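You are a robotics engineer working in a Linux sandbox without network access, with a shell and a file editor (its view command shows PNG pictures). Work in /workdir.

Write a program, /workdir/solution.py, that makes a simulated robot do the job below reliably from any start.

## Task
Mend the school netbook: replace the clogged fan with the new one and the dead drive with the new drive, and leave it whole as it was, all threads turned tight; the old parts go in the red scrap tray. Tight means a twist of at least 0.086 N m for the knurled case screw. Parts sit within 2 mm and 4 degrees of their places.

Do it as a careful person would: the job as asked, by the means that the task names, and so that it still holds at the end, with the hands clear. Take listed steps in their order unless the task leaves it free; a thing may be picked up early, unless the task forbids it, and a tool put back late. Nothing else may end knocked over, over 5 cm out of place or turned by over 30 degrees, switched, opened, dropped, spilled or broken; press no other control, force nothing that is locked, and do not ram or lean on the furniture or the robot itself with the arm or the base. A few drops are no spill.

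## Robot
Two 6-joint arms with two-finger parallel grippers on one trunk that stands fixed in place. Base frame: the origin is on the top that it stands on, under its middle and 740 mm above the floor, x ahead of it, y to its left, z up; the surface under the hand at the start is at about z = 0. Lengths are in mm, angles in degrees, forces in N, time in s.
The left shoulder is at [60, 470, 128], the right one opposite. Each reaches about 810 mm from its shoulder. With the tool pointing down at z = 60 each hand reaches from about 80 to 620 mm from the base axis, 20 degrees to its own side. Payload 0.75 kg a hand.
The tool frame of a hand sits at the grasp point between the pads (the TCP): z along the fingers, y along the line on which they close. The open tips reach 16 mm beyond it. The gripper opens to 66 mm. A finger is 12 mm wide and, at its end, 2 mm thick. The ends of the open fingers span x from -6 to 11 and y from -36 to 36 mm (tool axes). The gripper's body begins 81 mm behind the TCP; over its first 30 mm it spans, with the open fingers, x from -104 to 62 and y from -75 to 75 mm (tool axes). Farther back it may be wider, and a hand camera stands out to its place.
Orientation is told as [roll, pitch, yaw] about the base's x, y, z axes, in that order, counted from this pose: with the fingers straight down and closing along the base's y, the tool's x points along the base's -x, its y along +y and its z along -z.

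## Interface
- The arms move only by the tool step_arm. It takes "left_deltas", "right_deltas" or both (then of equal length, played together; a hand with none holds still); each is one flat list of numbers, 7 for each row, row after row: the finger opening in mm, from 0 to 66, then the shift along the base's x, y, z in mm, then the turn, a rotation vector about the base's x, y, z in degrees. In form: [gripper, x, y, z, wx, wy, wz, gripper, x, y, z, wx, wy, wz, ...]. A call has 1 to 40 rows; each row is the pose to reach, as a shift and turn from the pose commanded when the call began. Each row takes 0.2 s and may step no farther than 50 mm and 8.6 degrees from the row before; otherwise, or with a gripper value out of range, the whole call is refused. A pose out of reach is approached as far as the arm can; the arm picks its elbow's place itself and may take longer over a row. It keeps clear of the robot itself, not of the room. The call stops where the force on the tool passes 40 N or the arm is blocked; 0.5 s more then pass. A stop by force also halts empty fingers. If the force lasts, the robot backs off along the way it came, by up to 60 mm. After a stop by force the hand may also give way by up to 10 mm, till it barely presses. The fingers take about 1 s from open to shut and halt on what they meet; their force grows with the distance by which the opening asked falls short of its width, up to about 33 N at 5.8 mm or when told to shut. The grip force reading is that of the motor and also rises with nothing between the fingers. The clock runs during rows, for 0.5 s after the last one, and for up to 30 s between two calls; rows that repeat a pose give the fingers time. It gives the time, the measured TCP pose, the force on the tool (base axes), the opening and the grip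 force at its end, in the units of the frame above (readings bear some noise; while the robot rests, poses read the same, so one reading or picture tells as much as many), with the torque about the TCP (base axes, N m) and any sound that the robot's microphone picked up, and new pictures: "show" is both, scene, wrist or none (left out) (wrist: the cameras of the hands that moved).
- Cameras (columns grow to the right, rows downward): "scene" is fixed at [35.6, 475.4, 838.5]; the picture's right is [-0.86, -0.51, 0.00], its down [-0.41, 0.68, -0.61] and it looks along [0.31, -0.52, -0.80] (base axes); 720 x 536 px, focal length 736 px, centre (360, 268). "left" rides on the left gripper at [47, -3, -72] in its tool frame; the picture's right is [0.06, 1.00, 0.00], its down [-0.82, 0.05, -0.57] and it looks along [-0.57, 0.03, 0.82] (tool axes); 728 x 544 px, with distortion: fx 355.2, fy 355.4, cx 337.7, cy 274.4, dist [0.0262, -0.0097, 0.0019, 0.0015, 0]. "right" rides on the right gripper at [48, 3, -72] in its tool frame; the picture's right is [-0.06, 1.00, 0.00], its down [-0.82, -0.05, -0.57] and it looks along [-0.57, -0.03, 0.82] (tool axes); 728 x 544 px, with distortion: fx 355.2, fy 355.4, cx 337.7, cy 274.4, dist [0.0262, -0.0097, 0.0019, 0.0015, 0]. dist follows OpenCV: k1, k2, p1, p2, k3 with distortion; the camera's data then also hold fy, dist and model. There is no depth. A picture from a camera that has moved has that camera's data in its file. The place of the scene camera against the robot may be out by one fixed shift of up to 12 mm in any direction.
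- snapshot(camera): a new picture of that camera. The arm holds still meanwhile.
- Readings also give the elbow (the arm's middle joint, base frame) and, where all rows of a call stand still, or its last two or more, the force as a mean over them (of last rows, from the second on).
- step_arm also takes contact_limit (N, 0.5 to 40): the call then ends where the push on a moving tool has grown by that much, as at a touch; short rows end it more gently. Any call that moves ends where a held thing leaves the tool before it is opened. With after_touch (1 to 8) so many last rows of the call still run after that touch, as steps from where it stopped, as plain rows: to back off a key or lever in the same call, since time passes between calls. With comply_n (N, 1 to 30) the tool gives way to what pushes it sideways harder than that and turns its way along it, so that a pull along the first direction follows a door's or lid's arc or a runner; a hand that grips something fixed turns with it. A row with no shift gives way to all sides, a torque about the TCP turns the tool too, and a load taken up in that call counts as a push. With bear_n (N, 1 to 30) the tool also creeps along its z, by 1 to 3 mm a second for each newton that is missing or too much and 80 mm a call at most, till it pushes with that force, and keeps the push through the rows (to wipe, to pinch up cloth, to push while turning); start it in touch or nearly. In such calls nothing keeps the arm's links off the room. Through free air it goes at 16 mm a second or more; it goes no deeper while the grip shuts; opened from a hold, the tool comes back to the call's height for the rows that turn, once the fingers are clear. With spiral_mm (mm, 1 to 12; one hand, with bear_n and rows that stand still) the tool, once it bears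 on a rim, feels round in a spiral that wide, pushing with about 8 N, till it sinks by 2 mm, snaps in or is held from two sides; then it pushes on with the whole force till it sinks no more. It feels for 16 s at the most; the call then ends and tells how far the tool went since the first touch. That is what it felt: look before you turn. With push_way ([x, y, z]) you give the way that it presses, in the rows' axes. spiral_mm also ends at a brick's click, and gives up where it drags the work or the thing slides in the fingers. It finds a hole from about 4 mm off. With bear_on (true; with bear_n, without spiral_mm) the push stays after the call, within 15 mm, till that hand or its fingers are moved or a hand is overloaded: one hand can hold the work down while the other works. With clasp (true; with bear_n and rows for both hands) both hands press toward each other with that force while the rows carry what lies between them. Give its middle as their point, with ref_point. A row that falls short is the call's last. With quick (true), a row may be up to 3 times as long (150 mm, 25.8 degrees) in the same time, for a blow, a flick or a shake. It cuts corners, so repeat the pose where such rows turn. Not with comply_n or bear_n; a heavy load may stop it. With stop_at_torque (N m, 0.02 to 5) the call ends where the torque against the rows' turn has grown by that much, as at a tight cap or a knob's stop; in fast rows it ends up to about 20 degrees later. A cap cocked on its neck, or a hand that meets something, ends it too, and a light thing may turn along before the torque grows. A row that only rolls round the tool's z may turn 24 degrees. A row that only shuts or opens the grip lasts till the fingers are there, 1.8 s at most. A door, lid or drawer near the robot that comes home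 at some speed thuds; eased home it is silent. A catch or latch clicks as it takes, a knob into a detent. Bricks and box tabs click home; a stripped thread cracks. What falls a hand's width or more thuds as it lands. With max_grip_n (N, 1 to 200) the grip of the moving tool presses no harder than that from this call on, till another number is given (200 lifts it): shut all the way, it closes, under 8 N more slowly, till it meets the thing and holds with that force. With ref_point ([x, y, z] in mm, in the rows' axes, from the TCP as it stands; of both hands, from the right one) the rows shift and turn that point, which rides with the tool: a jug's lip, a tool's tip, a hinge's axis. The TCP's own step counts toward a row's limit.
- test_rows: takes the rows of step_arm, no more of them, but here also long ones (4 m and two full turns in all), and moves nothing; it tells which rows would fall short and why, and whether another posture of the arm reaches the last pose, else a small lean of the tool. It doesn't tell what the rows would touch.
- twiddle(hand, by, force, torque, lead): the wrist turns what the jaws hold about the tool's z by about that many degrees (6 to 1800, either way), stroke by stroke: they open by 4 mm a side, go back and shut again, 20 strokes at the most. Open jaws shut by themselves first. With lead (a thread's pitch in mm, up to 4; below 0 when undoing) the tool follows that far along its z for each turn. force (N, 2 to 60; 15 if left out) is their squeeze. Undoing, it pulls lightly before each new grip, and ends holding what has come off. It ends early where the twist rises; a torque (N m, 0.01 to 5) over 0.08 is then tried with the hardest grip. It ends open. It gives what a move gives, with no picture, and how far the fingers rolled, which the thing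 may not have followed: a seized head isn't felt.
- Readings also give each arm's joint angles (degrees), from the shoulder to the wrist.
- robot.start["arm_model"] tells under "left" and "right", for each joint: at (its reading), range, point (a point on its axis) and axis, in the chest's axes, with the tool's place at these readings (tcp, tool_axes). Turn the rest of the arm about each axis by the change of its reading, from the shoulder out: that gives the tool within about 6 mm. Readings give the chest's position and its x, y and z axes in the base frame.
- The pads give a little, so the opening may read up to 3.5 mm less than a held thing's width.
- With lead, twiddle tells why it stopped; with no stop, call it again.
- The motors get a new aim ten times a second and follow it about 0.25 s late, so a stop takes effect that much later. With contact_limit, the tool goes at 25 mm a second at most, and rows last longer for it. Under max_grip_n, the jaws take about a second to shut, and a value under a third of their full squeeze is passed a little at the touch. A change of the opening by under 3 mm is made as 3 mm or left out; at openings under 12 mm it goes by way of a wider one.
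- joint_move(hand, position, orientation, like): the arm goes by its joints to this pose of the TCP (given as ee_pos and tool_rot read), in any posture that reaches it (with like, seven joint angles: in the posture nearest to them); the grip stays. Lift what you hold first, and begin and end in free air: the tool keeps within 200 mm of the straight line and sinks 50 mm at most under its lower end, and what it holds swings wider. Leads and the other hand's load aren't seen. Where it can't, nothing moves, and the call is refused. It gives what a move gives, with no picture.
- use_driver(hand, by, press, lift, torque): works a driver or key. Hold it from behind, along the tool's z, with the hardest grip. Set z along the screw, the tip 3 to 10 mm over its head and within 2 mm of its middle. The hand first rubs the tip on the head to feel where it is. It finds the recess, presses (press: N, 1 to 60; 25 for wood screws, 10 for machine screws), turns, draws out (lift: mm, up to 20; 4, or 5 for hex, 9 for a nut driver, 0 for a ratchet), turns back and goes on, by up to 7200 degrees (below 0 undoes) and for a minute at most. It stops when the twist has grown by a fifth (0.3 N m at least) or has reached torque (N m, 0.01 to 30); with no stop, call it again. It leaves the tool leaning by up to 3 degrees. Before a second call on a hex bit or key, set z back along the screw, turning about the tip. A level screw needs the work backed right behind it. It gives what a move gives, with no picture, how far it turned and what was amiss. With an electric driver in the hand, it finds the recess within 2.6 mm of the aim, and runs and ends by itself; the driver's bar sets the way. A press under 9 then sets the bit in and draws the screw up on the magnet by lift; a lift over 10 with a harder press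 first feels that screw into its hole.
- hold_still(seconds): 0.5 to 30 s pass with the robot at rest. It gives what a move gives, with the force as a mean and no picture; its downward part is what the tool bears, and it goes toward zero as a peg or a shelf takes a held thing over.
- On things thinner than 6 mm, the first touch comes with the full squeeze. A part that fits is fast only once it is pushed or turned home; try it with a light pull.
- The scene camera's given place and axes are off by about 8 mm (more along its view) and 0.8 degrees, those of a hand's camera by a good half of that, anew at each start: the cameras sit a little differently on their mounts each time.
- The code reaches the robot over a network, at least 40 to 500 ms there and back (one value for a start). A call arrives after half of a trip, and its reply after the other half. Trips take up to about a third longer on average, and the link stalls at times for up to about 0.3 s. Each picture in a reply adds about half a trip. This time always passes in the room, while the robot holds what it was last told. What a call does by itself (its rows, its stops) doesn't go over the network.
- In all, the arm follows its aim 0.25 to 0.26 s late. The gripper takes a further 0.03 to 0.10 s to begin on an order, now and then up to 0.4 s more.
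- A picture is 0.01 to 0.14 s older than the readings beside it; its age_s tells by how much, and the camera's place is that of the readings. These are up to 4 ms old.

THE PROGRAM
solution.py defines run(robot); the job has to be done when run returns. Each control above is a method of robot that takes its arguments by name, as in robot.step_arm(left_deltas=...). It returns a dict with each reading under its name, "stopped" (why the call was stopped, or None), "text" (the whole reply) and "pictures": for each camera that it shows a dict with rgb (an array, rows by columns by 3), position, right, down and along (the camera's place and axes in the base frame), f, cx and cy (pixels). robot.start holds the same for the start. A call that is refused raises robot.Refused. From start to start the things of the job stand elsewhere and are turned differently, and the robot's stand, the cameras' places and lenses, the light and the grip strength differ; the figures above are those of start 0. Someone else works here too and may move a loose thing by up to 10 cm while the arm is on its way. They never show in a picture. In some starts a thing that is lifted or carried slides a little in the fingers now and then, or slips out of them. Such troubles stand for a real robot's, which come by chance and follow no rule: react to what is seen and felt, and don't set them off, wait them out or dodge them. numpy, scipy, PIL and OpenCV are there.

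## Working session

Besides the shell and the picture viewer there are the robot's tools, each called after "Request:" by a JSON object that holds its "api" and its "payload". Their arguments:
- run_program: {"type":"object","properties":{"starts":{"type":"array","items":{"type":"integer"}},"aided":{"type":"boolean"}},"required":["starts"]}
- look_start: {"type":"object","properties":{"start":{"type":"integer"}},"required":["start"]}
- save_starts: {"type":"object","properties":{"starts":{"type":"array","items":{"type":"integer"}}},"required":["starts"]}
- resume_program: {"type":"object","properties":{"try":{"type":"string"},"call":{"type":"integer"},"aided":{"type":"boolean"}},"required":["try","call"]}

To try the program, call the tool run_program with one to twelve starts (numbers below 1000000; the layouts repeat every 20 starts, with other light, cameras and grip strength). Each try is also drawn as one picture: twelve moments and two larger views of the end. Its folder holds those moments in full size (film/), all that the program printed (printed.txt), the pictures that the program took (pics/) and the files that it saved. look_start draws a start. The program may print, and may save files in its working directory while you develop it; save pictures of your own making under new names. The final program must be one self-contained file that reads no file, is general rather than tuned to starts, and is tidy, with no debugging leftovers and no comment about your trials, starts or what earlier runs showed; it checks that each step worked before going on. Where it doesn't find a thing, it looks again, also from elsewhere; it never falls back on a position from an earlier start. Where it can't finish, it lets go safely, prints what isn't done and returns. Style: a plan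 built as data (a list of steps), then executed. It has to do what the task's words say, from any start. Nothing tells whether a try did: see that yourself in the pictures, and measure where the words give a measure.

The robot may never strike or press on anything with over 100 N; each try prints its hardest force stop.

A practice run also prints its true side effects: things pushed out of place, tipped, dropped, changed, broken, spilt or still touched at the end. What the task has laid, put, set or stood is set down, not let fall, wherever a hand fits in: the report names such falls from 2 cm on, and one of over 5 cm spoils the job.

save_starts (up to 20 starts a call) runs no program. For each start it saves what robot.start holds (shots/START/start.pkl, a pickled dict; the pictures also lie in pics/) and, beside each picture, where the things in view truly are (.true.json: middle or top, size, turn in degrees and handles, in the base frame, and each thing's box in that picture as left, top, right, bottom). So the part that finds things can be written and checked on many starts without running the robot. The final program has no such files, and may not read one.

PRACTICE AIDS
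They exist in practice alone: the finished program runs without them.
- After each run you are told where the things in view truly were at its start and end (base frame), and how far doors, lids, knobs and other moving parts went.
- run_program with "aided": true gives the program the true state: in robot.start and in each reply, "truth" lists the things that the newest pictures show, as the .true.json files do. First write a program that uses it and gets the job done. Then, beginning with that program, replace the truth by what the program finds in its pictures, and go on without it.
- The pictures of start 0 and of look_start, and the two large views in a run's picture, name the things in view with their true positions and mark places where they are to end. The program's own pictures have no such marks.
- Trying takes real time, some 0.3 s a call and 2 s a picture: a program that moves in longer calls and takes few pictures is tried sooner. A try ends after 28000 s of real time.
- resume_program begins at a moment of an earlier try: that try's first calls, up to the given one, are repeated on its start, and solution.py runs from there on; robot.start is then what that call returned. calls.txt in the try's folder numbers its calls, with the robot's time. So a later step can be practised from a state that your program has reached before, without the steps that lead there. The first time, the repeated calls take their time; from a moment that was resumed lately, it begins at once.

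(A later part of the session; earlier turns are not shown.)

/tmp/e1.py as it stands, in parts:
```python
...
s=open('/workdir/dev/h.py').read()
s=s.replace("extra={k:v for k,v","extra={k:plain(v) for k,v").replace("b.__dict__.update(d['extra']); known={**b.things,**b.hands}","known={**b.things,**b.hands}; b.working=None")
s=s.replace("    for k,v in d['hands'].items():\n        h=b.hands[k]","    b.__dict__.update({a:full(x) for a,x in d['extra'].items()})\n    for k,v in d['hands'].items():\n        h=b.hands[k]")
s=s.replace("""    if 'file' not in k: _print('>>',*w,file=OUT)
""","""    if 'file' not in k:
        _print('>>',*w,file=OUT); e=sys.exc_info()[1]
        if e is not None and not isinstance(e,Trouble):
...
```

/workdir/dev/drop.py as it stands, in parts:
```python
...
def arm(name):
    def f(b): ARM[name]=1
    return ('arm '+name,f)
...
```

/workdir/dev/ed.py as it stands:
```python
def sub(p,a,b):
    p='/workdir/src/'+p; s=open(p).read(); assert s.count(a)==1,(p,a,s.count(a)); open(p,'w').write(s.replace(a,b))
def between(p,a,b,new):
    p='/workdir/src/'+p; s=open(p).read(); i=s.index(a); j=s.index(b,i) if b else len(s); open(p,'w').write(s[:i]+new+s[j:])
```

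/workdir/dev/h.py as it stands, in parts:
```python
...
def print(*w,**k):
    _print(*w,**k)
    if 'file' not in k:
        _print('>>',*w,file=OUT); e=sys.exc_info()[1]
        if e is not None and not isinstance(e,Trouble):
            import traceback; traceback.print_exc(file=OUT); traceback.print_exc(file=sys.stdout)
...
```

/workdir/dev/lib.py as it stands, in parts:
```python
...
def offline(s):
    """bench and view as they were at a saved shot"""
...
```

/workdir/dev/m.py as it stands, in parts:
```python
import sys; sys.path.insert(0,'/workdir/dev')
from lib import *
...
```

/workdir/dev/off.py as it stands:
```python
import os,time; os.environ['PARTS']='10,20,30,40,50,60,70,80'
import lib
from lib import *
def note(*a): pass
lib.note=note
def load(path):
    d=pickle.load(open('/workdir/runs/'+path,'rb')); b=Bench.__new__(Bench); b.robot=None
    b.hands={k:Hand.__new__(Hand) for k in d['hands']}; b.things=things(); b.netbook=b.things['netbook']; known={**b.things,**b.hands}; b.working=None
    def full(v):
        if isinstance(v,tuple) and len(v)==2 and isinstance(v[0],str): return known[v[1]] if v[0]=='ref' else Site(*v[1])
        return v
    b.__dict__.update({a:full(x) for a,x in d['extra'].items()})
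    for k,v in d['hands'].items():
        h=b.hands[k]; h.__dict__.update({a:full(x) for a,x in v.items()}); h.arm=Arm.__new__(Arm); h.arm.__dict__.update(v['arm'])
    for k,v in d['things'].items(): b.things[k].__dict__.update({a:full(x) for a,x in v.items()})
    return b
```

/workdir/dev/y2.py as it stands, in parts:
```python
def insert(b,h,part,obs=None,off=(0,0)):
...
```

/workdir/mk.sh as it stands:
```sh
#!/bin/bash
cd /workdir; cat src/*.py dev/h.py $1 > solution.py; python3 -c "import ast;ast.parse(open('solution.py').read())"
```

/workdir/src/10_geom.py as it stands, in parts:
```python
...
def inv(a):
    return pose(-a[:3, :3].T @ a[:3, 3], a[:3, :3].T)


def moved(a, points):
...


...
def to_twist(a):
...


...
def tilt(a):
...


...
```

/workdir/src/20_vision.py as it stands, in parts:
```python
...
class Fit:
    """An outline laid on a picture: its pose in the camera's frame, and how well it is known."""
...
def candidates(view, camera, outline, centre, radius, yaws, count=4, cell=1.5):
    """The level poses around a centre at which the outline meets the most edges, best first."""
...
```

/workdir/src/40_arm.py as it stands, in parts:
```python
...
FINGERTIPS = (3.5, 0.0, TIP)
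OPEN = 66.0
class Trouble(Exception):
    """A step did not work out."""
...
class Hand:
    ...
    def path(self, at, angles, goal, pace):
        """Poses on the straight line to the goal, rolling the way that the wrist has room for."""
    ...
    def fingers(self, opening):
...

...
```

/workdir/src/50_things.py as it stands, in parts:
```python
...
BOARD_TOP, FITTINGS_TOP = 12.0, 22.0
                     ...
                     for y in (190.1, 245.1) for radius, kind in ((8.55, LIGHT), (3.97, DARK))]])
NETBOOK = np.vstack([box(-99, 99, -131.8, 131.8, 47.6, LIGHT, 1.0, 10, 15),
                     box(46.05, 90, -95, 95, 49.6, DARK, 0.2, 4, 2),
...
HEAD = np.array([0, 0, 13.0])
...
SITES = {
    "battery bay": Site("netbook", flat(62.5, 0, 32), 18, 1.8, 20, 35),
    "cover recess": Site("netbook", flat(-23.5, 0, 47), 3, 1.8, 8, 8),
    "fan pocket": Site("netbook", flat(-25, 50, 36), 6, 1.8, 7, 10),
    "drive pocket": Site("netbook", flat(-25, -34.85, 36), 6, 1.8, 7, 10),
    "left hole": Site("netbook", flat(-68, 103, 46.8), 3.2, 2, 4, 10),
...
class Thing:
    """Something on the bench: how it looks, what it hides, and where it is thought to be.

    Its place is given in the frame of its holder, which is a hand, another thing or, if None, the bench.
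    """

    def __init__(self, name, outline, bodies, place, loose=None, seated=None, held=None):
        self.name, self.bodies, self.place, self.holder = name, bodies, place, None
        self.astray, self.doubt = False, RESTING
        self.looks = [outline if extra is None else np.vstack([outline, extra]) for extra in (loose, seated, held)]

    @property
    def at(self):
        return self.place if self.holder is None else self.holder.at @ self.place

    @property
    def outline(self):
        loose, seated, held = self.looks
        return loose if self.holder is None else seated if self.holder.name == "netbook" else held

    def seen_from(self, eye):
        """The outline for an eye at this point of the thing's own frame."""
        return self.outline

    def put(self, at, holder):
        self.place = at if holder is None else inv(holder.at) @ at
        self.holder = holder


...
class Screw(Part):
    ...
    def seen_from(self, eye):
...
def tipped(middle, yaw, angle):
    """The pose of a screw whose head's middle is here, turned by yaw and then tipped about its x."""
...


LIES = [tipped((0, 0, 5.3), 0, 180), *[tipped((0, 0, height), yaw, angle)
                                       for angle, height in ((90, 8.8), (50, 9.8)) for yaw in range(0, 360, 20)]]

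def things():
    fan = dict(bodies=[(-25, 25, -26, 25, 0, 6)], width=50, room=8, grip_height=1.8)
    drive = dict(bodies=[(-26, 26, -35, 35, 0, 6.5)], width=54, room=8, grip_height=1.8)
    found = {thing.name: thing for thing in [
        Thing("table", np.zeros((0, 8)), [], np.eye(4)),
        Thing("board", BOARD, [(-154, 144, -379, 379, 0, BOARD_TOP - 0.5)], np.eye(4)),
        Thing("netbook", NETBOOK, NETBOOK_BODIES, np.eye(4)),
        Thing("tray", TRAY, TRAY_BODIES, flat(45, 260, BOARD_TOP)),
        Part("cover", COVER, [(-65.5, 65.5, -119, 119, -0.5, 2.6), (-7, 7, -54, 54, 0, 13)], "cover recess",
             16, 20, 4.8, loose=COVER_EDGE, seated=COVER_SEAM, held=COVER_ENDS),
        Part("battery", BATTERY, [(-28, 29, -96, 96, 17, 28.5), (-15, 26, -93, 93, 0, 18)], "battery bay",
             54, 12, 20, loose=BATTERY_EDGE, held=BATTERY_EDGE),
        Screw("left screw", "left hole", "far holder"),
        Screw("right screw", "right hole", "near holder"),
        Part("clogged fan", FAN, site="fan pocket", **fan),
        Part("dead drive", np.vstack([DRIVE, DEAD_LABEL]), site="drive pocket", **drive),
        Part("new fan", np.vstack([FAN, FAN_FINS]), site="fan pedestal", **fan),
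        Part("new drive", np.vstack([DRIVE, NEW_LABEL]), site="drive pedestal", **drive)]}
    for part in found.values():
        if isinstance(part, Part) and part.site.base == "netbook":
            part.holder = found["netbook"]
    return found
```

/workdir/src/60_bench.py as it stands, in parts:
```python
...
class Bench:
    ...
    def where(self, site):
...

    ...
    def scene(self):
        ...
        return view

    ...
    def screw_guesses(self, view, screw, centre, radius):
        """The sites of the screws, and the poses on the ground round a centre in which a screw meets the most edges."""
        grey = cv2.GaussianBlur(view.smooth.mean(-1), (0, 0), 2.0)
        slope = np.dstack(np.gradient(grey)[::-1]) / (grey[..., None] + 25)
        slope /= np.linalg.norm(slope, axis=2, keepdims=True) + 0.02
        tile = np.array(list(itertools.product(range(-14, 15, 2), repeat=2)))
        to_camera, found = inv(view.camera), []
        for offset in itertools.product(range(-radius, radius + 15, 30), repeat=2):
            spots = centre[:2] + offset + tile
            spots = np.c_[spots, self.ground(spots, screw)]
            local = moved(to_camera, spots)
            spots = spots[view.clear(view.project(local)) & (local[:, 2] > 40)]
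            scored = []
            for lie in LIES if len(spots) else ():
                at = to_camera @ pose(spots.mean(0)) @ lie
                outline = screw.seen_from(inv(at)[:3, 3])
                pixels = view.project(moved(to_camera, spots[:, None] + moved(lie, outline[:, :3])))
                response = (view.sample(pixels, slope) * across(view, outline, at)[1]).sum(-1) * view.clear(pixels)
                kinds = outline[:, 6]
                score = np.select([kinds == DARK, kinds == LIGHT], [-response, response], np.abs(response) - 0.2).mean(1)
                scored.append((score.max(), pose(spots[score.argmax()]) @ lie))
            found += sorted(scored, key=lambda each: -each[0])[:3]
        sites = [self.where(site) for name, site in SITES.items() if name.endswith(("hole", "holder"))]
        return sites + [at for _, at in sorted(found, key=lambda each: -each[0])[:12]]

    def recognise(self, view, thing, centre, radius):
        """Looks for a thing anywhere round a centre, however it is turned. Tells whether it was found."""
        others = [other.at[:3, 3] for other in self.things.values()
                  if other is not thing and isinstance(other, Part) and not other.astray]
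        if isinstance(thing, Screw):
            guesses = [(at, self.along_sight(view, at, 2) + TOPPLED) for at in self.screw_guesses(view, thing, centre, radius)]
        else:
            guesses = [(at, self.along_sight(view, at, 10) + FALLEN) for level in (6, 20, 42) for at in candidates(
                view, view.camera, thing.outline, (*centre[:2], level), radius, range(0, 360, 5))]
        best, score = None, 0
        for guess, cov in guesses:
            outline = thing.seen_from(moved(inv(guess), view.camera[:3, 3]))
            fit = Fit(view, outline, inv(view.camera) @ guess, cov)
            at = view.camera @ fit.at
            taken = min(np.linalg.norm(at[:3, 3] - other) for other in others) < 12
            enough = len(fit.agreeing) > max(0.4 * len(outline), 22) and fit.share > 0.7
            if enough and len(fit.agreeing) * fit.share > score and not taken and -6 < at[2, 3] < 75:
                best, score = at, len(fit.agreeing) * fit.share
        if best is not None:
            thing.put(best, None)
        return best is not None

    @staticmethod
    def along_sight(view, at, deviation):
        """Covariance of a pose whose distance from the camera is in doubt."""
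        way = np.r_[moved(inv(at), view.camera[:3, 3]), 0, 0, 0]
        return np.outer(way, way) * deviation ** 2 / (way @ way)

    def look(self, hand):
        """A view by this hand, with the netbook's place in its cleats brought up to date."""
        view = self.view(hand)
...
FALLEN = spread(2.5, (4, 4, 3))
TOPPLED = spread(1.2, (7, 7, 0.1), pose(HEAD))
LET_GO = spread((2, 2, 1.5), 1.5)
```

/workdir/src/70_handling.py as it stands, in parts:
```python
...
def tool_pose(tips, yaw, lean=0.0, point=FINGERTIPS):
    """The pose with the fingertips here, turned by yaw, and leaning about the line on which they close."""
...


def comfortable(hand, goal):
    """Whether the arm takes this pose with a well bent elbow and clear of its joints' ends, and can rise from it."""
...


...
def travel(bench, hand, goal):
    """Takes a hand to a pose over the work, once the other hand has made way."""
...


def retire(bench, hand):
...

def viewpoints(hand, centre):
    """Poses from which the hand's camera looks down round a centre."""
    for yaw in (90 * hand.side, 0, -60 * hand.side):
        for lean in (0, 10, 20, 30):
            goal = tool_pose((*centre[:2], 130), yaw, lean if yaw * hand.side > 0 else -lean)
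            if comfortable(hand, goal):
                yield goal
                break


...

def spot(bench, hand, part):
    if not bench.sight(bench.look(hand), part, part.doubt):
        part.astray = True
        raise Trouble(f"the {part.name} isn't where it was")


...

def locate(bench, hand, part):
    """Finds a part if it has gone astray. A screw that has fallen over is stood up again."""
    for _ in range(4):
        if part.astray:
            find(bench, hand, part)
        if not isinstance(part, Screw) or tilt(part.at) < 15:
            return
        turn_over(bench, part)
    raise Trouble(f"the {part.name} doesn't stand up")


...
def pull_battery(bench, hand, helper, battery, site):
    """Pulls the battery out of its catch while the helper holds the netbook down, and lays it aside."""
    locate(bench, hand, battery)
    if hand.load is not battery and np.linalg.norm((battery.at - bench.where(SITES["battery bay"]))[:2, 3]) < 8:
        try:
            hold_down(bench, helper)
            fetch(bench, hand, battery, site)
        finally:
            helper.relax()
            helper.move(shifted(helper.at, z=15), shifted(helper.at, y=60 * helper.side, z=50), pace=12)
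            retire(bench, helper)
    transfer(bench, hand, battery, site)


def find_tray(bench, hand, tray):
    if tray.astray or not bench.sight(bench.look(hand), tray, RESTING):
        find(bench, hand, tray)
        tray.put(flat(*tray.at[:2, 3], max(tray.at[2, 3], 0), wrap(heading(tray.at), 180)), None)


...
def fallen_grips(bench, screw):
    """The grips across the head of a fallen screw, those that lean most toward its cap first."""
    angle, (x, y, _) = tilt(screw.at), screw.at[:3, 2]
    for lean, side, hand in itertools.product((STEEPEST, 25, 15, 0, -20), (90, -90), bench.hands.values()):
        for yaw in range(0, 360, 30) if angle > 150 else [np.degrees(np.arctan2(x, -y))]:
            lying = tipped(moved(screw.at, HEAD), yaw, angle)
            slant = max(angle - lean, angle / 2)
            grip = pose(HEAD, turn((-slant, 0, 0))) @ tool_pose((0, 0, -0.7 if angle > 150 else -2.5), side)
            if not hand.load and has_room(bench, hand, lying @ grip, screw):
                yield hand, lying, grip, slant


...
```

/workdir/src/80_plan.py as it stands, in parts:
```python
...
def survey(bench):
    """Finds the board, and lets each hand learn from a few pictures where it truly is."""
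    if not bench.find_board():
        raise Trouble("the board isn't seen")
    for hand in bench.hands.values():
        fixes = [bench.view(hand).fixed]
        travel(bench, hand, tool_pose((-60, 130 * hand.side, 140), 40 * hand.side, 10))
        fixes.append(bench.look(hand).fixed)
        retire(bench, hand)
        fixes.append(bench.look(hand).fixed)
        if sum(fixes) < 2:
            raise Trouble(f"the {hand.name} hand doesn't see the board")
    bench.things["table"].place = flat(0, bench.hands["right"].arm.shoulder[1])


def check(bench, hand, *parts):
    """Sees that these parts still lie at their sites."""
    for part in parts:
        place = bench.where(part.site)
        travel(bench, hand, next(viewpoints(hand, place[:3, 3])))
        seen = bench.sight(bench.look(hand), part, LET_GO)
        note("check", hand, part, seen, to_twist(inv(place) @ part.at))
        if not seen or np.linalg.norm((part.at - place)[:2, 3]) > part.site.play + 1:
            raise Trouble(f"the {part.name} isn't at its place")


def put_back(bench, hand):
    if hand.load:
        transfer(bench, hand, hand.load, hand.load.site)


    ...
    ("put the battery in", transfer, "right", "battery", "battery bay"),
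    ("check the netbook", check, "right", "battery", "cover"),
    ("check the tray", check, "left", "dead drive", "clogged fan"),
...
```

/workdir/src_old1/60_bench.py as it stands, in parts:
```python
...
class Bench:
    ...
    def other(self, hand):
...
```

View /workdir/v/a.png

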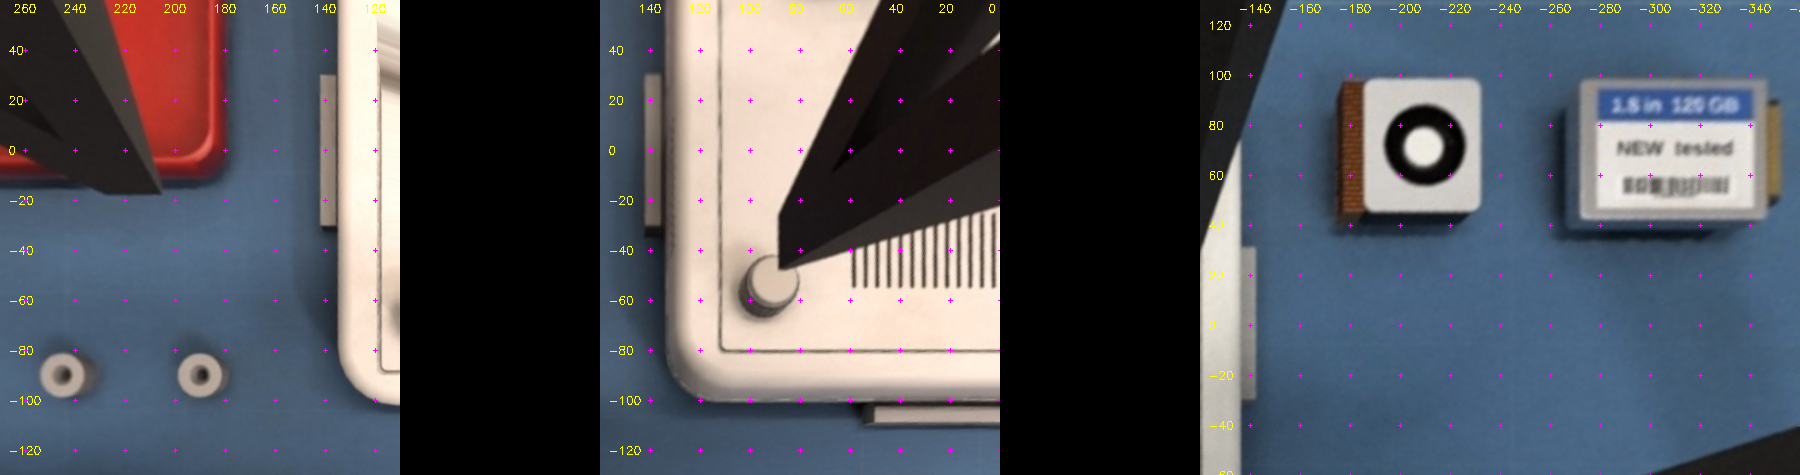

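```bash
cd /workdir && cat > /tmp/e2.py <<'E'
import sys; sys.path.insert(0,'/workdir/dev')
from ed import *
sub('50_things.py','''NETBOOK = np.vstack(''','''BOARD_BODIES = [(-154, 144, -379, 379, 0, 11.5), (-108.5, 108.5, -50, 50, 0, 21.5), (-30, 30, -142, 142, 0, 21.5),
                (-98.4, -81.4, 181.6, 198.6, 0, 21.5), (-98.4, -81.4, 236.6, 253.6, 0, 21.5)]
NETBOOK = np.vstack(''')
sub('50_things.py','[(-154, 144, -379, 379, 0, BOARD_TOP - 0.5)]','BOARD_BODIES')
between('50_things.py','LIES = [','def things','''LIES = {180: 5.3, 90: 8.8, 42: 9.2}  # how far a fallen screw is tipped, and how high its head's middle then lies


''')
sub('50_things.py','''    @property
    def outline(self):
        loose,''','''    @property
    def middle(self):
        return moved(self.at, np.reshape(self.bodies, (-1, 3, 2)).mean((0, 2)))

    @property
    def outline(self):
        loose,''')
sub('60_bench.py','''        to_camera, found = inv(view.camera), []
''','''        lies = [tipped((0, 0, height), yaw, angle) for angle, height in LIES.items() for yaw in range(0, 360, 20)][17:]
        to_camera, found = inv(view.camera), []
''')
sub('60_bench.py','for lie in LIES if','for lie in lies if')
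sub('60_bench.py','''        sites = [self.where(site) for name, site in SITES.items() if name.endswith(("hole", "holder"))]
        return sites + [''','''        sites = [self.where(site) for name, site in SITES.items() if name.endswith(("hole", "holder"))]
        return [at for at in sites if np.abs(at[:2, 3] - centre[:2]).max() < radius + 15] + [''')
between('60_bench.py','    def recognise(','    @staticmethod','''    def recognise(self, view, thing, centre, radius):
        """Looks for a thing anywhere round a centre, however it is turned. Tells whether it was found."""
        if isinstance(thing, Screw):
            guesses = [(at, self.along_sight(view, at, 2) + TOPPLED) for at in self.screw_guesses(view, thing, centre, radius)]
        else:
            guesses = [(at, self.along_sight(view, at, 10) + FALLEN) for level in (6, 20, 42) for at in candidates(
                view, view.camera, thing.outline, (*centre[:2], level), radius, range(0, 360, 5))]
        eye = view.camera[:3, 3]
        twins = [other for other in self.things.values() if other.bodies is thing.bodies and other is not thing]
        best, score = None, 0
        for guess, cov in guesses:
            outline = thing.seen_from(moved(inv(guess), eye))
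            fit = Fit(view, outline, inv(view.camera) @ guess, cov)
            at = view.camera @ fit.at
            sight = moved(at @ inv(thing.at), thing.middle) - eye
            taken = any(np.linalg.norm(np.cross(sight, twin.middle - eye)) < 12 * np.linalg.norm(sight) for twin in twins)
            enough = len(fit.agreeing) > max(0.4 * len(outline), 22) and fit.share > 0.7
            if enough and len(fit.agreeing) * fit.share > score and not taken and -6 < at[2, 3] < 75:
                best, score = at, len(fit.agreeing) * fit.share
        if best is not None:
            thing.put(best, None)
        return best is not None

''')
between('70_handling.py','def viewpoints(','def spot(','''def views_round(bench, centre):
    """Views down on a centre from up to three sides, by the nearer free hand as far as it reaches."""
    hands = sorted(bench.hands.values(), key=lambda hand: np.linalg.norm(hand.arm.shoulder - centre))
    stations = []
    for hand, yaw in itertools.product(hands, (0, 90, -60)):
        goals = [tool_pose((*centre[:2], 130), yaw * hand.side, lean if yaw > 0 else -lean) for lean in (0, 10, 20)]
        stations += [(hand, goal) for goal in goals if not hand.load and comfortable(hand, goal)][:1]
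    for hand, goal in stations[:3]:
        if hand.grip < OPEN:
            hand.fingers(OPEN)
        travel(bench, hand, goal)
        yield bench.view(hand)


def searches(bench, last):
    """Views, each with a centre and a radius to search: close by, in the scene picture, then all over the table."""
    for view in views_round(bench, last):
        yield view, last, 115
    for hand in bench.hands.values():
        retire(bench, hand)
    yield bench.scene(), last, 150
    grid = np.array(list(itertools.product(range(-350, 100, 100), (-220, 0, 220), [0.0])))
    for centre in sorted(grid, key=lambda each: np.linalg.norm(each - last)):
        for view in itertools.islice(views_round(bench, centre), 1):
            yield view, centre, 115


def confirmed(bench, thing):
    """Whether two views from different sides agree on where a thing lies."""
    centre, sightings = thing.middle, []
    for view in views_round(bench, centre):
        if bench.recognise(view, thing, centre, 15):
            note("  sighted", view.hand, thing)
            if any(np.linalg.norm(thing.at[:3, 3] - other) < 8 for other in sightings):
                return True
            sightings.append(thing.at[:3, 3])
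    return False


def find(bench, thing):
    """Searches for a thing that isn't where it should be."""
    lost_at, thing.astray = thing.at, True
    for view, centre, radius in searches(bench, thing.middle):
        if bench.recognise(view, thing, centre, radius):
            note("found", view.hand, thing)
            if confirmed(bench, thing):
                thing.astray, thing.doubt = False, FALLEN
                return
            thing.put(lost_at, None)
    raise Trouble(f"the {thing.name} isn't found")


''')
sub('70_handling.py','def locate(bench, hand, part):','def locate(bench, part):')
sub('70_handling.py','            find(bench, hand, part)','            find(bench, part)')
sub('70_handling.py','    locate(bench, hand, part)','    locate(bench, part)')
sub('70_handling.py','    locate(bench, hand, battery)','    locate(bench, battery)')
sub('70_handling.py','find(bench, hand, tray)\n        tray.put','find(bench, tray)\n        tray.put')
sub('70_handling.py','''    angle, (x, y, _) = tilt(screw.at), screw.at[:3, 2]
''','''    x, y, _ = screw.at[:3, 2]
    angle = min([*LIES, tilt(screw.at)], key=lambda each: abs(each - tilt(screw.at)) + 12 * (each not in LIES))
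''')
sub('70_handling.py','lying = tipped(moved(screw.at, HEAD), yaw, angle)','lying = tipped(screw.middle, yaw, angle)')
between('80_plan.py','def check(','def put_back','''def check(bench, *parts):
    """Sees that these parts still lie at their sites."""
    for part in parts:
        place = bench.where(part.site)
        seen = any(bench.sight(view, part, LET_GO) for view in views_round(bench, place[:3, 3]))
        note("check", None, part, seen, to_twist(inv(place) @ part.at))
        if not seen or np.linalg.norm((part.at - place)[:2, 3]) > part.site.play + 1:
            raise Trouble(f"the {part.name} isn't at its place")


def stand_clear(bench):
    for hand in bench.hands.values():
        retire(bench, hand)


''')
between('80_plan.py','    ("check the netbook"',']\nGIVE','''    ("check the work", check, "battery", "cover", "dead drive", "clogged fan"),
    ("take the hands away", stand_clear),
''')
E
python3 /tmp/e2.py; python3 - <<'E'
import sys; sys.path.insert(0,'/workdir/dev')
from ed import *
between('80_plan.py','def stand_clear','def put_back','')
sub('70_handling.py','def views_round(','''def stand_clear(bench):
    for hand in bench.hands.values():
        retire(bench, hand)


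def views_round(''')
sub('70_handling.py','''    for hand in bench.hands.values():
        retire(bench, hand)
    yield''','''    stand_clear(bench)
    yield''')
E
cat > dev/t10.py <<'E'
from off import *
# recognise on saved search views
for run,idx,c in (('027_start0',range(39,48),(-83,118,60)),('027_start4',range(45,57),(-88,158,40))):
    S=pickle.load(open(f'runs/{run}/shots.pkl','rb'))
    for i in idx:
        b,v=offline(S[i]); t=b.things['right screw']; t0=time.time(); cc=moved(S[i]['tool'],FINGERTIPS)
        ok=b.recognise(v,t,cc,115); print(run,i,cc.round(),ok and (t.middle.round(),round(tilt(t.at))),round(time.time()-t0,1))
E
python3 dev/t10.py
```

```text
027_start0 39 [-83. 120. 132.] False 3.1
027_start0 40 [-84. 118. 129.] False 3.0
027_start0 41 [-82. 119. 130.] False 3.3
027_start0 42 [125. 147. 130.] (array([147., 228.,   5.]), 175) 3.1
027_start0 43 [126. 148. 128.] False 3.0
027_start0 44 [127. 150. 129.] False 3.2
027_start0 45 [237. 163. 130.] False 2.5
027_start0 46 [241. 167. 127.] False 2.4
027_start0 47 [127. 161. 128.] False 3.1
027_start4 45 [-87. 162. 130.] False 2.9
027_start4 46 [-89. 158. 129.] False 3.0
027_start4 47 [-88. 160. 129.] False 3.3
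027_start4 48 [-71. 112. 105.] False 3.0
027_start4 49 [-75. 122. 133.] False 3.3
027_start4 50 [-75. 121. 128.] False 3.1
027_start4 51 [-76. 122. 130.] False 3.2
027_start4 52 [-186.  122.  129.] False 3.2
027_start4 53 [-186.  122.  129.] False 3.3
027_start4 54 [-186.  120.  131.] False 3.6
027_start4 55 [-76.  12. 128.] False 3.1
027_start4 56 [-76.  12. 128.] False 2.6
```

```bash
cd /workdir && python3 - <<'E'
import sys; sys.path.insert(0,'/workdir/dev')
from ed import *
sub('60_bench.py','''for angle, height in LIES.items() for yaw in range(0, 360, 20)][17:]''','''for angle, height in LIES.items()
                for yaw in range(0, 360, 20 if angle < 180 else 360)]''')
E
cat dev/drop.py > dev/d2.py; cat >> dev/d2.py <<'E'
_P=PLAN; PLAN=[]
for st in _P:
    names=[n for n in st[2:] if n in('battery','cover','clogged fan','dead drive','new fan','new drive')]
    if names and st[1] is not check: PLAN.append(arm(names[0]))
    PLAN.append(st)
_ord=[s for s in PLAN if 'tighten' not in s[0]]
PLAN=_ord
E
./mk.sh dev/d2.py
```

```text
(no output)
```

Request:
{"api": "run_program", "payload": {"starts": [0,1,2,3,4,5,6,7], "aided": true}}

```text
start 0: the program ran to its end; ended at 1182 s after 575 calls; force stops 0; side effects: none; picture: runs/028_start0/film.png
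truly, at the start (base frame, mm): new fan middle [410.0, -195.0, 25.0], turned -90.0 degrees; new drive middle [410.0, -300.0, 24.0], turned -90.0 degrees; service cover middle [322.0, 5.0, 54.0], turned -90.0 degrees; knurled case screw middle [277.0, 108.0, 52.0], turned -90.0 degrees; knurled case screw middle [277.0, -98.0, 52.0], turned -90.0 degrees; long-life battery middle [407.0, 5.0, 47.0], turned -90.0 degrees; clogged fan middle [320.0, 55.0, 41.0], turned -90.0 degrees; scrap tray top [390.0, 265.0, 16.0], turned -90.0 degrees; school netbook middle [345.0, 5.0, 33.0], turned -90.0 degrees; blue work board middle [340.0, 5.0, 11.0], turned -90.0 degrees; red scrap tray middle [390.0, 265.0, 23.0], turned -90.0 degrees; netbook leaflet middle [604.0, 41.0, 133.0], turned -90.0 degrees
truly, at the end (base frame, mm): new fan middle [410.0, -195.0, 25.0], turned -90.0 degrees; new drive middle [410.0, -300.0, 24.0], turned -90.0 degrees; service cover middle [275.0, -261.0, 19.0], turned -90.0 degrees; knurled case screw middle [254.0, 251.0, 24.0], turned -68.0 degrees; knurled case screw middle [254.0, 194.0, 24.0], turned -65.0 degrees; long-life battery middle [116.0, -171.0, 15.0], turned 110.0 degrees; clogged fan middle [357.0, 172.0, 31.0], turned 90.0 degrees; dead drive middle [320.0, -33.0, 40.0], turned -90.0 degrees; red scrap tray middle [390.0, 265.0, 23.0], turned -90.0 degrees; school netbook middle [345.0, 5.0, 33.0], turned -90.0 degrees; blue work board middle [340.0, 5.0, 11.0], turned -90.0 degrees; netbook leaflet middle [604.0, 41.0, 133.0], turned -90.0 degrees
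take the battery out: dropped on purpose
lay the cover aside: dropped on purpose
scrap the clogged fan: dropped on purpose
scrap the clogged fan: the clogged fan isn't found
scrap the clogged fan: the clogged fan isn't found
scrap the clogged fan: the clogged fan isn't found
scrap the clogged fan: the clogged fan isn't found
scrap the clogged fan: the clogged fan isn't found
Not done: scrap the clogged fan; arm new fan; fit the new fan; arm dead drive; scrap the dead drive; arm new drive; fit the new drive; arm cover; put the cover on; start the right screw; start the left screw; arm battery; put the battery in; check the work; take the hands away

start 1: the program ran to its end; ended at 349 s after 172 calls; force stops 0; side effects: none; picture: runs/028_start1/film.png
truly, at the start (base frame, mm): new fan middle [360.0, -195.0, 25.0], turned -90.0 degrees; new drive middle [360.0, -300.0, 24.0], turned -90.0 degrees; service cover middle [272.0, 5.0, 54.0], turned -90.0 degrees; knurled case screw middle [227.0, 108.0, 52.0], turned -90.0 degrees; knurled case screw middle [227.0, -98.0, 52.0], turned -90.0 degrees; long-life battery middle [357.0, 5.0, 47.0], turned -90.0 degrees; clogged fan middle [270.0, 55.0, 41.0], turned -90.0 degrees; scrap tray top [340.0, 265.0, 16.0], turned -90.0 degrees; red scrap tray middle [340.0, 265.0, 23.0], turned -90.0 degrees; school netbook middle [295.0, 5.0, 33.0], turned -90.0 degrees; blue work board middle [290.0, 5.0, 11.0], turned -90.0 degrees; netbook leaflet middle [562.0, -1.0, 133.0], turned -91.0 degrees
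truly, at the end (base frame, mm): new fan middle [360.0, -195.0, 25.0], turned -90.0 degrees; new drive middle [360.0, -300.0, 24.0], turned -90.0 degrees; service cover middle [271.0, 6.0, 54.0], turned -90.0 degrees; knurled case screw middle [227.0, 109.0, 52.0], turned -90.0 degrees; knurled case screw middle [227.0, -97.0, 52.0], turned -90.0 degrees; long-life battery middle [85.0, -151.0, 20.0], turned -77.0 degrees; clogged fan middle [270.0, 56.0, 41.0], turned -90.0 degrees; scrap tray top [340.0, 265.0, 16.0], turned -90.0 degrees; red scrap tray middle [340.0, 265.0, 23.0], turned -90.0 degrees; school netbook middle [295.0, 6.0, 33.0], turned -90.0 degrees; blue work board middle [290.0, 5.0, 11.0], turned -90.0 degrees; netbook leaflet middle [562.0, -1.0, 133.0], turned -91.0 degrees
take the battery out: dropped on purpose
take the battery out: the battery is out of the right hand's reach
take the battery out: the battery is out of the right hand's reach
take the battery out: the battery is out of the right hand's reach
take the battery out: the battery is out of the right hand's reach
take the battery out: the battery is out of the right hand's reach
Not done: take the battery out; undo the right screw; undo the left screw; stand the left screw in a holder; stand the right screw in a holder; arm cover; lay the cover aside; arm clogged fan; scrap the clogged fan; arm new fan; fit the new fan; arm dead drive; scrap the dead drive; arm new drive; fit the new drive; arm cover; put the cover on; start the right screw; start the left screw; arm battery; put the battery in; check the work; take the hands away

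start 2: the program ran to its end; ended at 2496 s after 1074 calls; force stops 0; side effects: none; picture: runs/028_start2/film.png
truly, at the start (base frame, mm): new fan middle [410.0, -245.0, 25.0], turned -90.0 degrees; new drive middle [410.0, -350.0, 24.0], turned -90.0 degrees; service cover middle [322.0, -45.0, 54.0], turned -90.0 degrees; knurled case screw middle [277.0, 58.0, 52.0], turned -90.0 degrees; knurled case screw middle [277.0, -148.0, 52.0], turned -90.0 degrees; long-life battery middle [407.0, -45.0, 47.0], turned -90.0 degrees; clogged fan middle [320.0, 5.0, 41.0], turned -90.0 degrees; scrap tray top [390.0, 215.0, 16.0], turned -90.0 degrees; school netbook middle [345.0, -45.0, 33.0], turned -90.0 degrees; red scrap tray middle [390.0, 215.0, 23.0], turned -90.0 degrees; blue work board middle [340.0, -45.0, 11.0], turned -90.0 degrees; netbook leaflet middle [612.0, -9.0, 133.0], turned -89.0 degrees
truly, at the end (base frame, mm): new fan middle [320.0, 7.0, 41.0], turned -90.0 degrees; new drive middle [347.0, -202.0, 38.0], turned -96.0 degrees; service cover middle [277.0, -310.0, 19.0], turned -90.0 degrees; knurled case screw middle [255.0, 200.0, 24.0], turned -66.0 degrees; knurled case screw middle [256.0, 145.0, 24.0], turned -71.0 degrees; long-life battery middle [116.0, -172.0, 15.0], turned 110.0 degrees; clogged fan middle [389.0, 257.0, 21.0], turned -90.0 degrees; dead drive middle [390.0, 181.0, 20.0], turned -90.0 degrees; scrap tray top [390.0, 215.0, 16.0], turned -90.0 degrees; red scrap tray middle [390.0, 215.0, 23.0], turned -90.0 degrees; school netbook middle [345.0, -44.0, 33.0], turned -90.0 degrees; blue work board middle [340.0, -45.0, 11.0], turned -90.0 degrees; netbook leaflet middle [612.0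, -9.0, 133.0], turned -89.0 degrees
take the battery out: dropped on purpose
lay the cover aside: dropped on purpose
scrap the clogged fan: dropped on purpose
scrap the clogged fan: the clogged fan isn't found
scrap the clogged fan: the clogged fan isn't found
scrap the clogged fan: the clogged fan isn't found
scrap the clogged fan: the clogged fan isn't found
fit the new fan: dropped on purpose
fit the new fan: the new fan doesn't lie as it should
scrap the dead drive: dropped on purpose
fit the new drive: dropped on purpose
fit the new drive: the new drive isn't found
fit the new drive: the new drive isn't found
fit the new drive: the new drive isn't found
fit the new drive: the new drive isn't found
fit the new drive: the new drive isn't found
Not done: fit the new drive; arm cover; put the cover on; start the right screw; start the left screw; arm battery; put the battery in; check the work; take the hands away

start 3: the program ran to its end; ended at 1609 s after 970 calls; force stops 10, the hardest at 55 N; side effects: none; picture: runs/028_start3/film.png
truly, at the start (base frame, mm): new fan middle [410.0, -245.0, 25.0], turned -90.0 degrees; new drive middle [410.0, -350.0, 24.0], turned -90.0 degrees; service cover middle [321.0, -45.0, 54.0], turned -90.0 degrees; knurled case screw middle [277.0, 58.0, 52.0], turned -90.0 degrees; knurled case screw middle [277.0, -148.0, 52.0], turned -90.0 degrees; long-life battery middle [407.0, -45.0, 47.0], turned -90.0 degrees; clogged fan middle [320.0, 5.0, 41.0], turned -90.0 degrees; scrap tray top [390.0, 215.0, 16.0], turned -90.0 degrees; red scrap tray middle [390.0, 215.0, 23.0], turned -90.0 degrees; school netbook middle [345.0, -45.0, 33.0], turned -90.0 degrees; blue work board middle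 [340.0, -45.0, 11.0], turned -90.0 degrees; netbook leaflet middle [610.0, -70.0, 133.0], turned -90.0 degrees
truly, at the end (base frame, mm): new fan middle [320.0, 7.0, 41.0], turned -91.0 degrees; service cover middle [321.0, -43.0, 54.0], turned -90.0 degrees; knurled case screw middle [277.0, 60.0, 56.0], turned -60.0 degrees; knurled case screw middle [277.0, -147.0, 56.0], turned -74.0 degrees; long-life battery middle [211.0, -133.0, 27.0], turned 104.0 degrees; clogged fan middle [390.0, 258.0, 21.0], turned -90.0 degrees; dead drive middle [389.0, 183.0, 20.0], turned -90.0 degrees; scrap tray top [391.0, 216.0, 16.0], turned -90.0 degrees; red scrap tray middle [391.0, 216.0, 23.0], turned -90.0 degrees; school netbook middle [345.0, -44.0, 33.0], turned -90.0 degrees; blue work board middle [340.0, -44.0, 11.0], turned -90.0 degrees; netbook leaflet middle [610.0, -70.0, 133.0], turned -90.0 degrees
take the battery out: dropped on purpose
lay the cover aside: dropped on purpose
scrap the clogged fan: dropped on purpose
fit the new fan: dropped on purpose
fit the new fan: the new fan doesn't lie as it should
fit the new fan: the new fan doesn't lie as it should
scrap the dead drive: dropped on purpose
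scrap the dead drive: the dead drive slipped out of the left hand
fit the new drive: dropped on purpose
put the cover on: dropped on purpose
put the battery in: dropped on purpose
put the battery in: the fingers don't get round the battery
put the battery in: the fingers don't get round the battery
put the battery in: the fingers don't get round the battery
put the battery in: the fingers don't get round the battery
put the battery in: the fingers don't get round the battery
Not done: put the battery in; check the work; take the hands away

start 4: the program ran to its end; ended at 1537 s after 625 calls; force stops 0; side effects: none; picture: runs/028_start4/film.png
truly, at the start (base frame, mm): new fan middle [410.0, -245.0, 25.0], turned -90.0 degrees; new drive middle [410.0, -350.0, 24.0], turned -90.0 degrees; service cover middle [321.0, -45.0, 54.0], turned -90.0 degrees; knurled case screw middle [277.0, 58.0, 52.0], turned -90.0 degrees; knurled case screw middle [277.0, -148.0, 52.0], turned -90.0 degrees; long-life battery middle [407.0, -45.0, 47.0], turned -90.0 degrees; clogged fan middle [320.0, 5.0, 41.0], turned -90.0 degrees; scrap tray top [390.0, 215.0, 16.0], turned -90.0 degrees; school netbook middle [345.0, -45.0, 33.0], turned -90.0 degrees; blue work board middle [340.0, -45.0, 11.0], turned -90.0 degrees; red scrap tray middle [390.0, 215.0, 23.0], turned -90.0 degrees; netbook leaflet middle [610.0, -46.0, 133.0], turned -92.0 degrees
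truly, at the end (base frame, mm): new fan middle [410.0, -245.0, 25.0], turned -90.0 degrees; new drive middle [410.0, -350.0, 24.0], turned -90.0 degrees; service cover middle [276.0, -311.0, 19.0], turned -90.0 degrees; knurled case screw middle [255.0, 201.0, 24.0], turned -72.0 degrees; knurled case screw middle [256.0, 145.0, 24.0], turned -70.0 degrees; long-life battery middle [116.0, -168.0, 15.0], turned 110.0 degrees; clogged fan middle [352.0, 76.0, 55.0], turned -90.0 degrees; dead drive middle [320.0, -82.0, 40.0], turned -90.0 degrees; scrap tray top [390.0, 215.0, 16.0], turned -90.0 degrees; red scrap tray middle [390.0, 215.0, 23.0], turned -90.0 degrees; school netbook middle [345.0, -44.0, 33.0], turned -90.0 degrees; blue work board middle [340.0, -45.0, 11.0], turned -90.0 degrees; netbook leaflet middle [610.0, -46.0, 133.0], turned -92.0 degrees
take the battery out: dropped on purpose
lay the cover aside: dropped on purpose
scrap the clogged fan: dropped on purpose
scrap the clogged fan: the clogged fan isn't found
scrap the clogged fan: the clogged fan isn't found
scrap the clogged fan: the clogged fan isn't found
scrap the clogged fan: the clogged fan isn't found
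scrap the clogged fan: the clogged fan isn't found
Not done: scrap the clogged fan; arm new fan; fit the new fan; arm dead drive; scrap the dead drive; arm new drive; fit the new drive; arm cover; put the cover on; start the right screw; start the left screw; arm battery; put the battery in; check the work; take the hands away

start 5: the program ran to its end; ended at 1618 s after 963 calls; force stops 4, the hardest at 47 N; side effects: none; picture: runs/028_start5/film.png
truly, at the start (base frame, mm): new fan middle [410.0, -245.0, 25.0], turned -90.0 degrees; new drive middle [410.0, -350.0, 24.0], turned -90.0 degrees; service cover middle [321.0, -45.0, 54.0], turned -90.0 degrees; knurled case screw middle [277.0, 58.0, 52.0], turned -90.0 degrees; knurled case screw middle [277.0, -148.0, 52.0], turned -90.0 degrees; long-life battery middle [407.0, -45.0, 47.0], turned -90.0 degrees; clogged fan middle [320.0, 5.0, 41.0], turned -90.0 degrees; scrap tray top [390.0, 215.0, 16.0], turned -90.0 degrees; school netbook middle [345.0, -45.0, 33.0], turned -90.0 degrees; blue work board middle [340.0, -45.0, 11.0], turned -90.0 degrees; red scrap tray middle [390.0, 215.0, 23.0], turned -90.0 degrees; netbook leaflet middle [610.0, -42.0, 133.0], turned -88.0 degrees
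truly, at the end (base frame, mm): new fan middle [323.0, 5.0, 45.0], turned -91.0 degrees; service cover middle [323.0, -45.0, 58.0], turned -91.0 degrees; knurled case screw middle [280.0, 59.0, 57.0], turned -74.0 degrees; knurled case screw middle [277.0, -147.0, 57.0], turned -78.0 degrees; long-life battery middle [343.0, -85.0, 75.0], turned 84.0 degrees; clogged fan middle [390.0, 257.0, 21.0], turned -91.0 degrees; dead drive middle [392.0, 181.0, 20.0], turned -90.0 degrees; scrap tray top [390.0, 215.0, 16.0], turned -90.0 degrees; red scrap tray middle [390.0, 215.0, 23.0], turned -90.0 degrees; school netbook middle [348.0, -45.0, 37.0], turned -91.0 degrees; blue work board middle [340.0, -45.0, 11.0], turned -90.0 degrees; netbook leaflet middle [610.0, -42.0, 133.0], turned -88.0 degrees
take the battery out: dropped on purpose
lay the cover aside: dropped on purpose
lay the cover aside: the cover isn't found
scrap the clogged fan: dropped on purpose
fit the new fan: dropped on purpose
scrap the dead drive: dropped on purpose
fit the new drive: dropped on purpose
put the cover on: dropped on purpose
put the battery in: dropped on purpose
put the battery in: the battery isn't between the fingers
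put the battery in: the fingers don't get round the battery
put the battery in: the battery isn't between the fingers
put the battery in: the fingers don't get round the battery
put the battery in: the fingers don't get round the battery
Not done: put the battery in; check the work; take the hands away

start 6: the program ran to its end; ended at 1516 s after 787 calls; force stops 0; side effects: none; picture: runs/028_start6/film.png
truly, at the start (base frame, mm): new fan middle [410.0, -245.0, 25.0], turned -90.0 degrees; new drive middle [410.0, -350.0, 24.0], turned -90.0 degrees; service cover middle [321.0, -45.0, 54.0], turned -90.0 degrees; knurled case screw middle [277.0, 58.0, 52.0], turned -90.0 degrees; knurled case screw middle [277.0, -148.0, 52.0], turned -90.0 degrees; long-life battery middle [407.0, -45.0, 47.0], turned -90.0 degrees; clogged fan middle [320.0, 5.0, 41.0], turned -90.0 degrees; scrap tray top [390.0, 215.0, 16.0], turned -90.0 degrees; school netbook middle [345.0, -45.0, 33.0], turned -90.0 degrees; red scrap tray middle [390.0, 215.0, 23.0], turned -90.0 degrees; blue work board middle [340.0, -45.0, 11.0], turned -90.0 degrees; netbook leaflet middle [607.0, -57.0, 133.0], turned -89.0 degrees
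truly, at the end (base frame, mm): new fan middle [319.0, 6.0, 41.0], turned -90.0 degrees; new drive middle [351.0, -207.0, 37.0], turned -100.0 degrees; service cover middle [277.0, -311.0, 19.0], turned -90.0 degrees; knurled case screw middle [255.0, 200.0, 24.0], turned -70.0 degrees; knurled case screw middle [255.0, 146.0, 24.0], turned -73.0 degrees; long-life battery middle [117.0, -174.0, 15.0], turned 110.0 degrees; clogged fan middle [389.0, 258.0, 21.0], turned -90.0 degrees; dead drive middle [390.0, 182.0, 20.0], turned -90.0 degrees; scrap tray top [390.0, 215.0, 16.0], turned -90.0 degrees; red scrap tray middle [390.0, 215.0, 23.0], turned -90.0 degrees; school netbook middle [344.0, -45.0, 33.0], turned -90.0 degrees; blue work board middle [340.0, -45.0, 11.0], turned -90.0 degrees; netbook leaflet middle [607.0, -57.0, 133.0], turned -89.0 degrees
take the battery out: dropped on purpose
lay the cover aside: dropped on purpose
scrap the clogged fan: dropped on purpose
fit the new fan: dropped on purpose
scrap the dead drive: dropped on purpose
fit the new drive: dropped on purpose
fit the new drive: the new drive isn't found
fit the new drive: the new drive isn't found
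fit the new drive: the new drive isn't found
fit the new drive: the new drive isn't found
fit the new drive: the new drive isn't found
Not done: fit the new drive; arm cover; put the cover on; start the right screw; start the left screw; arm battery; put the battery in; check the work; take the hands away

start 7: the program ran to its end; ended at 398 s after 200 calls; force stops 0; side effects: none; picture: runs/028_start7/film.png
truly, at the start (base frame, mm): new fan middle [410.0, -245.0, 25.0], turned -90.0 degrees; new drive middle [410.0, -350.0, 24.0], turned -90.0 degrees; service cover middle [321.0, -45.0, 54.0], turned -90.0 degrees; knurled case screw middle [277.0, 58.0, 52.0], turned -90.0 degrees; knurled case screw middle [277.0, -148.0, 52.0], turned -90.0 degrees; long-life battery middle [407.0, -45.0, 47.0], turned -90.0 degrees; clogged fan middle [320.0, 5.0, 41.0], turned -90.0 degrees; scrap tray top [390.0, 215.0, 16.0], turned -90.0 degrees; school netbook middle [345.0, -45.0, 33.0], turned -90.0 degrees; blue work board middle [340.0, -45.0, 11.0], turned -90.0 degrees; red scrap tray middle [390.0, 215.0, 23.0], turned -90.0 degrees; netbook leaflet middle [608.0, -60.0, 133.0], turned -89.0 degrees
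truly, at the end (base frame, mm): new fan middle [410.0, -245.0, 25.0], turned -90.0 degrees; new drive middle [410.0, -350.0, 24.0], turned -90.0 degrees; service cover middle [320.0, -45.0, 54.0], turned -90.0 degrees; knurled case screw middle [258.0, 61.0, 59.0], turned -94.0 degrees; knurled case screw middle [277.0, -148.0, 56.0], turned -69.0 degrees; long-life battery middle [115.0, -171.0, 15.0], turned 110.0 degrees; clogged fan middle [319.0, 5.0, 41.0], turned -90.0 degrees; scrap tray top [390.0, 215.0, 16.0], turned -90.0 degrees; red scrap tray middle [390.0, 215.0, 23.0], turned -90.0 degrees; school netbook middle [344.0, -45.0, 33.0], turned -90.0 degrees; blue work board middle [340.0, -45.0, 11.0], turned -90.0 degrees; netbook leaflet middle [608.0, -60.0, 133.0], turned -89.0 degrees
take the battery out: dropped on purpose
undo the left screw: the left screw isn't seen
undo the left screw: the left screw isn't seen
undo the left screw: the left screw isn't seen
undo the left screw: the left screw isn't seen
undo the left screw: the left screw isn't seen
undo the left screw: the left screw isn't seen
Not done: undo the left screw; stand the left screw in a holder; stand the right screw in a holder; arm cover; lay the cover aside; arm clogged fan; scrap the clogged fan; arm new fan; fit the new fan; arm dead drive; scrap the dead drive; arm new drive; fit the new drive; arm cover; put the cover on; start the right screw; start the left screw; arm battery; put the battery in; check the work; take the hands away
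```

```bash
cd /workdir && sed -n '/undo the left screw call/,$p' runs/028_start7/notes.txt | cut -c1-170 | sed 's/  */ /g' | head -24; python3 - <<'E'
import pickle
L=pickle.load(open('/workdir/runs/028_start7/log.pkl','rb'))
for i in range(160,186):
    t=[(x['centre'],x['yaw'],x['tilt']) for x in L[i][2].get('truth',[]) if 'screw' in x['name'] and x['centre'][1]>0]
    n=len(L[i][1].get('left_deltas',[]))//7
    print(i,L[i][0][:4],n,L[i][2].get('left_width'),L[i][2].get('left_ee_pos'),t)
E
```

```text
== 4 undo the left screw call 126 t=241.9
[135] on screw L30.1 left screw [-68.0 103.1 42.0 -0.0 0.0 0.0] T[-68,103,52]y0t0 [ 1.1 0.8 -1.5 -0.1 -0.0 -0.2]
[145] on screw L30.4 left screw [-67.9 103.1 42.7 -0.0 0.0 -0.2] T[-68,103,52]y-41t0 [-1.7 -5.5 3.2 -0.9 0.0 -0.8]
[156] on screw L29.4 left screw [-67.9 103.2 43.4 -0.0 0.0 -0.4] T[-68,103,53]y-82t0 [ 2.5 -1.2 3.4 -0.4 -0.3 0.2]
[160] on screw L30.4 left screw [-68.2 103.3 44.1 -0.0 0.0 -0.4] T[-69,104,54]y234t0 [-1.3 2.4 -2.4 0.4 1.0 -0.3]
[164] on screw L30.4 left screw [-68.2 103.3 44.8 -0.0 0.0 -0.5] T[-69,104,54]y191t0 [-0.3 -1.2 0.2 0.1 0.3 -0.4]
[170] on screw L30.4 left screw [-68.2 103.3 45.6 -0.0 0.0 -0.5] T[-69,104,55]y147t0 [-0.1 1.9 1.7 0.8 0.3 -0.1]
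[173] on screw L30.4 left screw [-68.3 103.4 46.3 -0.0 0.0 -0.5] T[-69,104,56]y105t0 [ 0.7 -1.6 3.7 0.0 0.3 -1.1]
[180] on screw L29.4 left screw [-68.7 103.2 46.8 -0.0 0.0 -0.1] T[-67,99,59]y62t0 [-2.0 3.9 -4.2 0.5 0.5 0.9]
>> undo the left screw: the left screw isn't seen
>> undo the left screw: the left screw isn't seen
>> undo the left screw: the left screw isn't seen
>> undo the left screw: the left screw isn't seen
>> undo the left screw: the left screw isn't seen
>> undo the left screw: the left screw isn't seen
== 5 put back what the left hand holds call 198 t=386.8
== 6 empty the left hand call 198 t=386.8
== 7 clear the left hand call 198 t=386.8
== 8 put back what the right hand holds call 199 t=396.0
== 9 empty the right hand call 199 t=396.0
== 10 clear the right hand call 199 t=396.0
>> Not done: undo the left screw; stand the left screw in a holder; stand the right screw in a holder; arm cover; lay the cover aside; arm clogged fan; scrap the clogged 
160 step 2 30.4 [275.2, 51.4, 69.0] [([276.0, 59.0, 54.0], 144.0, 0)]
161 step 34 30.4 [275.6, 52.0, 68.8] [([276.0, 59.0, 54.0], 101.0, 0)]
162 snap 0 None None [([276.0, 59.0, 54.0], 101.0, 0)]
163 step 2 30.4 [274.9, 51.9, 68.9] [([276.0, 59.0, 54.0], 101.0, 0)]
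164 step 2 30.4 [274.9, 50.9, 69.0] [([276.0, 59.0, 54.0], 101.0, 0)]
165 step 34 30.4 [275.4, 49.3, 68.0] [([276.0, 59.0, 55.0], 57.0, 0)]
166 snap 0 None None [([276.0, 59.0, 55.0], 57.0, 0)]
167 step 2 30.4 [274.3, 52.1, 68.8] [([276.0, 59.0, 55.0], 57.0, 0)]
168 step 2 30.4 [276.4, 50.2, 72.6] [([276.0, 59.0, 55.0], 57.0, 0)]
169 step 2 30.4 [276.2, 49.7, 71.8] [([276.0, 59.0, 55.0], 57.0, 0)]
170 step 2 30.4 [275.1, 51.5, 68.8] [([276.0, 59.0, 55.0], 57.0, 0)]
171 step 34 30.4 [274.6, 52.5, 66.7] [([276.0, 59.0, 56.0], 15.0, 0)]
172 snap 0 None None [([276.0, 59.0, 56.0], 15.0, 0)]
173 step 2 30.4 [274.8, 51.3, 70.1] [([276.0, 59.0, 56.0], 15.0, 0)]
174 step 34 29.4 [276.7, 47.1, 75.1] [([278.0, 54.0, 59.0], -28.0, 0)]
175 snap 0 None None [([278.0, 54.0, 59.0], -28.0, 0)]
176 step 3 29.4 [272.1, 54.5, 66.2] [([278.0, 54.0, 59.0], -28.0, 0)]
177 step 2 29.4 [273.4, 54.4, 68.5] [([278.0, 54.0, 59.0], -28.0, 0)]
178 step 2 29.4 [274.9, 51.0, 68.9] [([278.0, 54.0, 59.0], -28.0, 0)]
179 step 2 29.4 [274.9, 51.2, 69.9] [([278.0, 54.0, 59.0], -28.0, 0)]
180 step 2 29.4 [274.8, 50.9, 71.7] [([278.0, 54.0, 59.0], -28.0, 0)]
181 step 34 30.4 [276.6, 47.0, 77.5] [([258.0, 61.0, 59.0], -94.0, 90)]
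182 step 5 30.4 [274.7, 50.2, 101.0] [([258.0, 61.0, 59.0], -94.0, 90)]
183 snap 0 None None [([258.0, 61.0, 59.0], -94.0, 90)]
184 step 2 30.4 [274.7, 50.0, 101.8] [([258.0, 61.0, 59.0], -94.0, 90)]
185 step 3 30.4 [274.5, 50.3, 115.7] [([258.0, 61.0, 59.0], -94.0, 90)]
```

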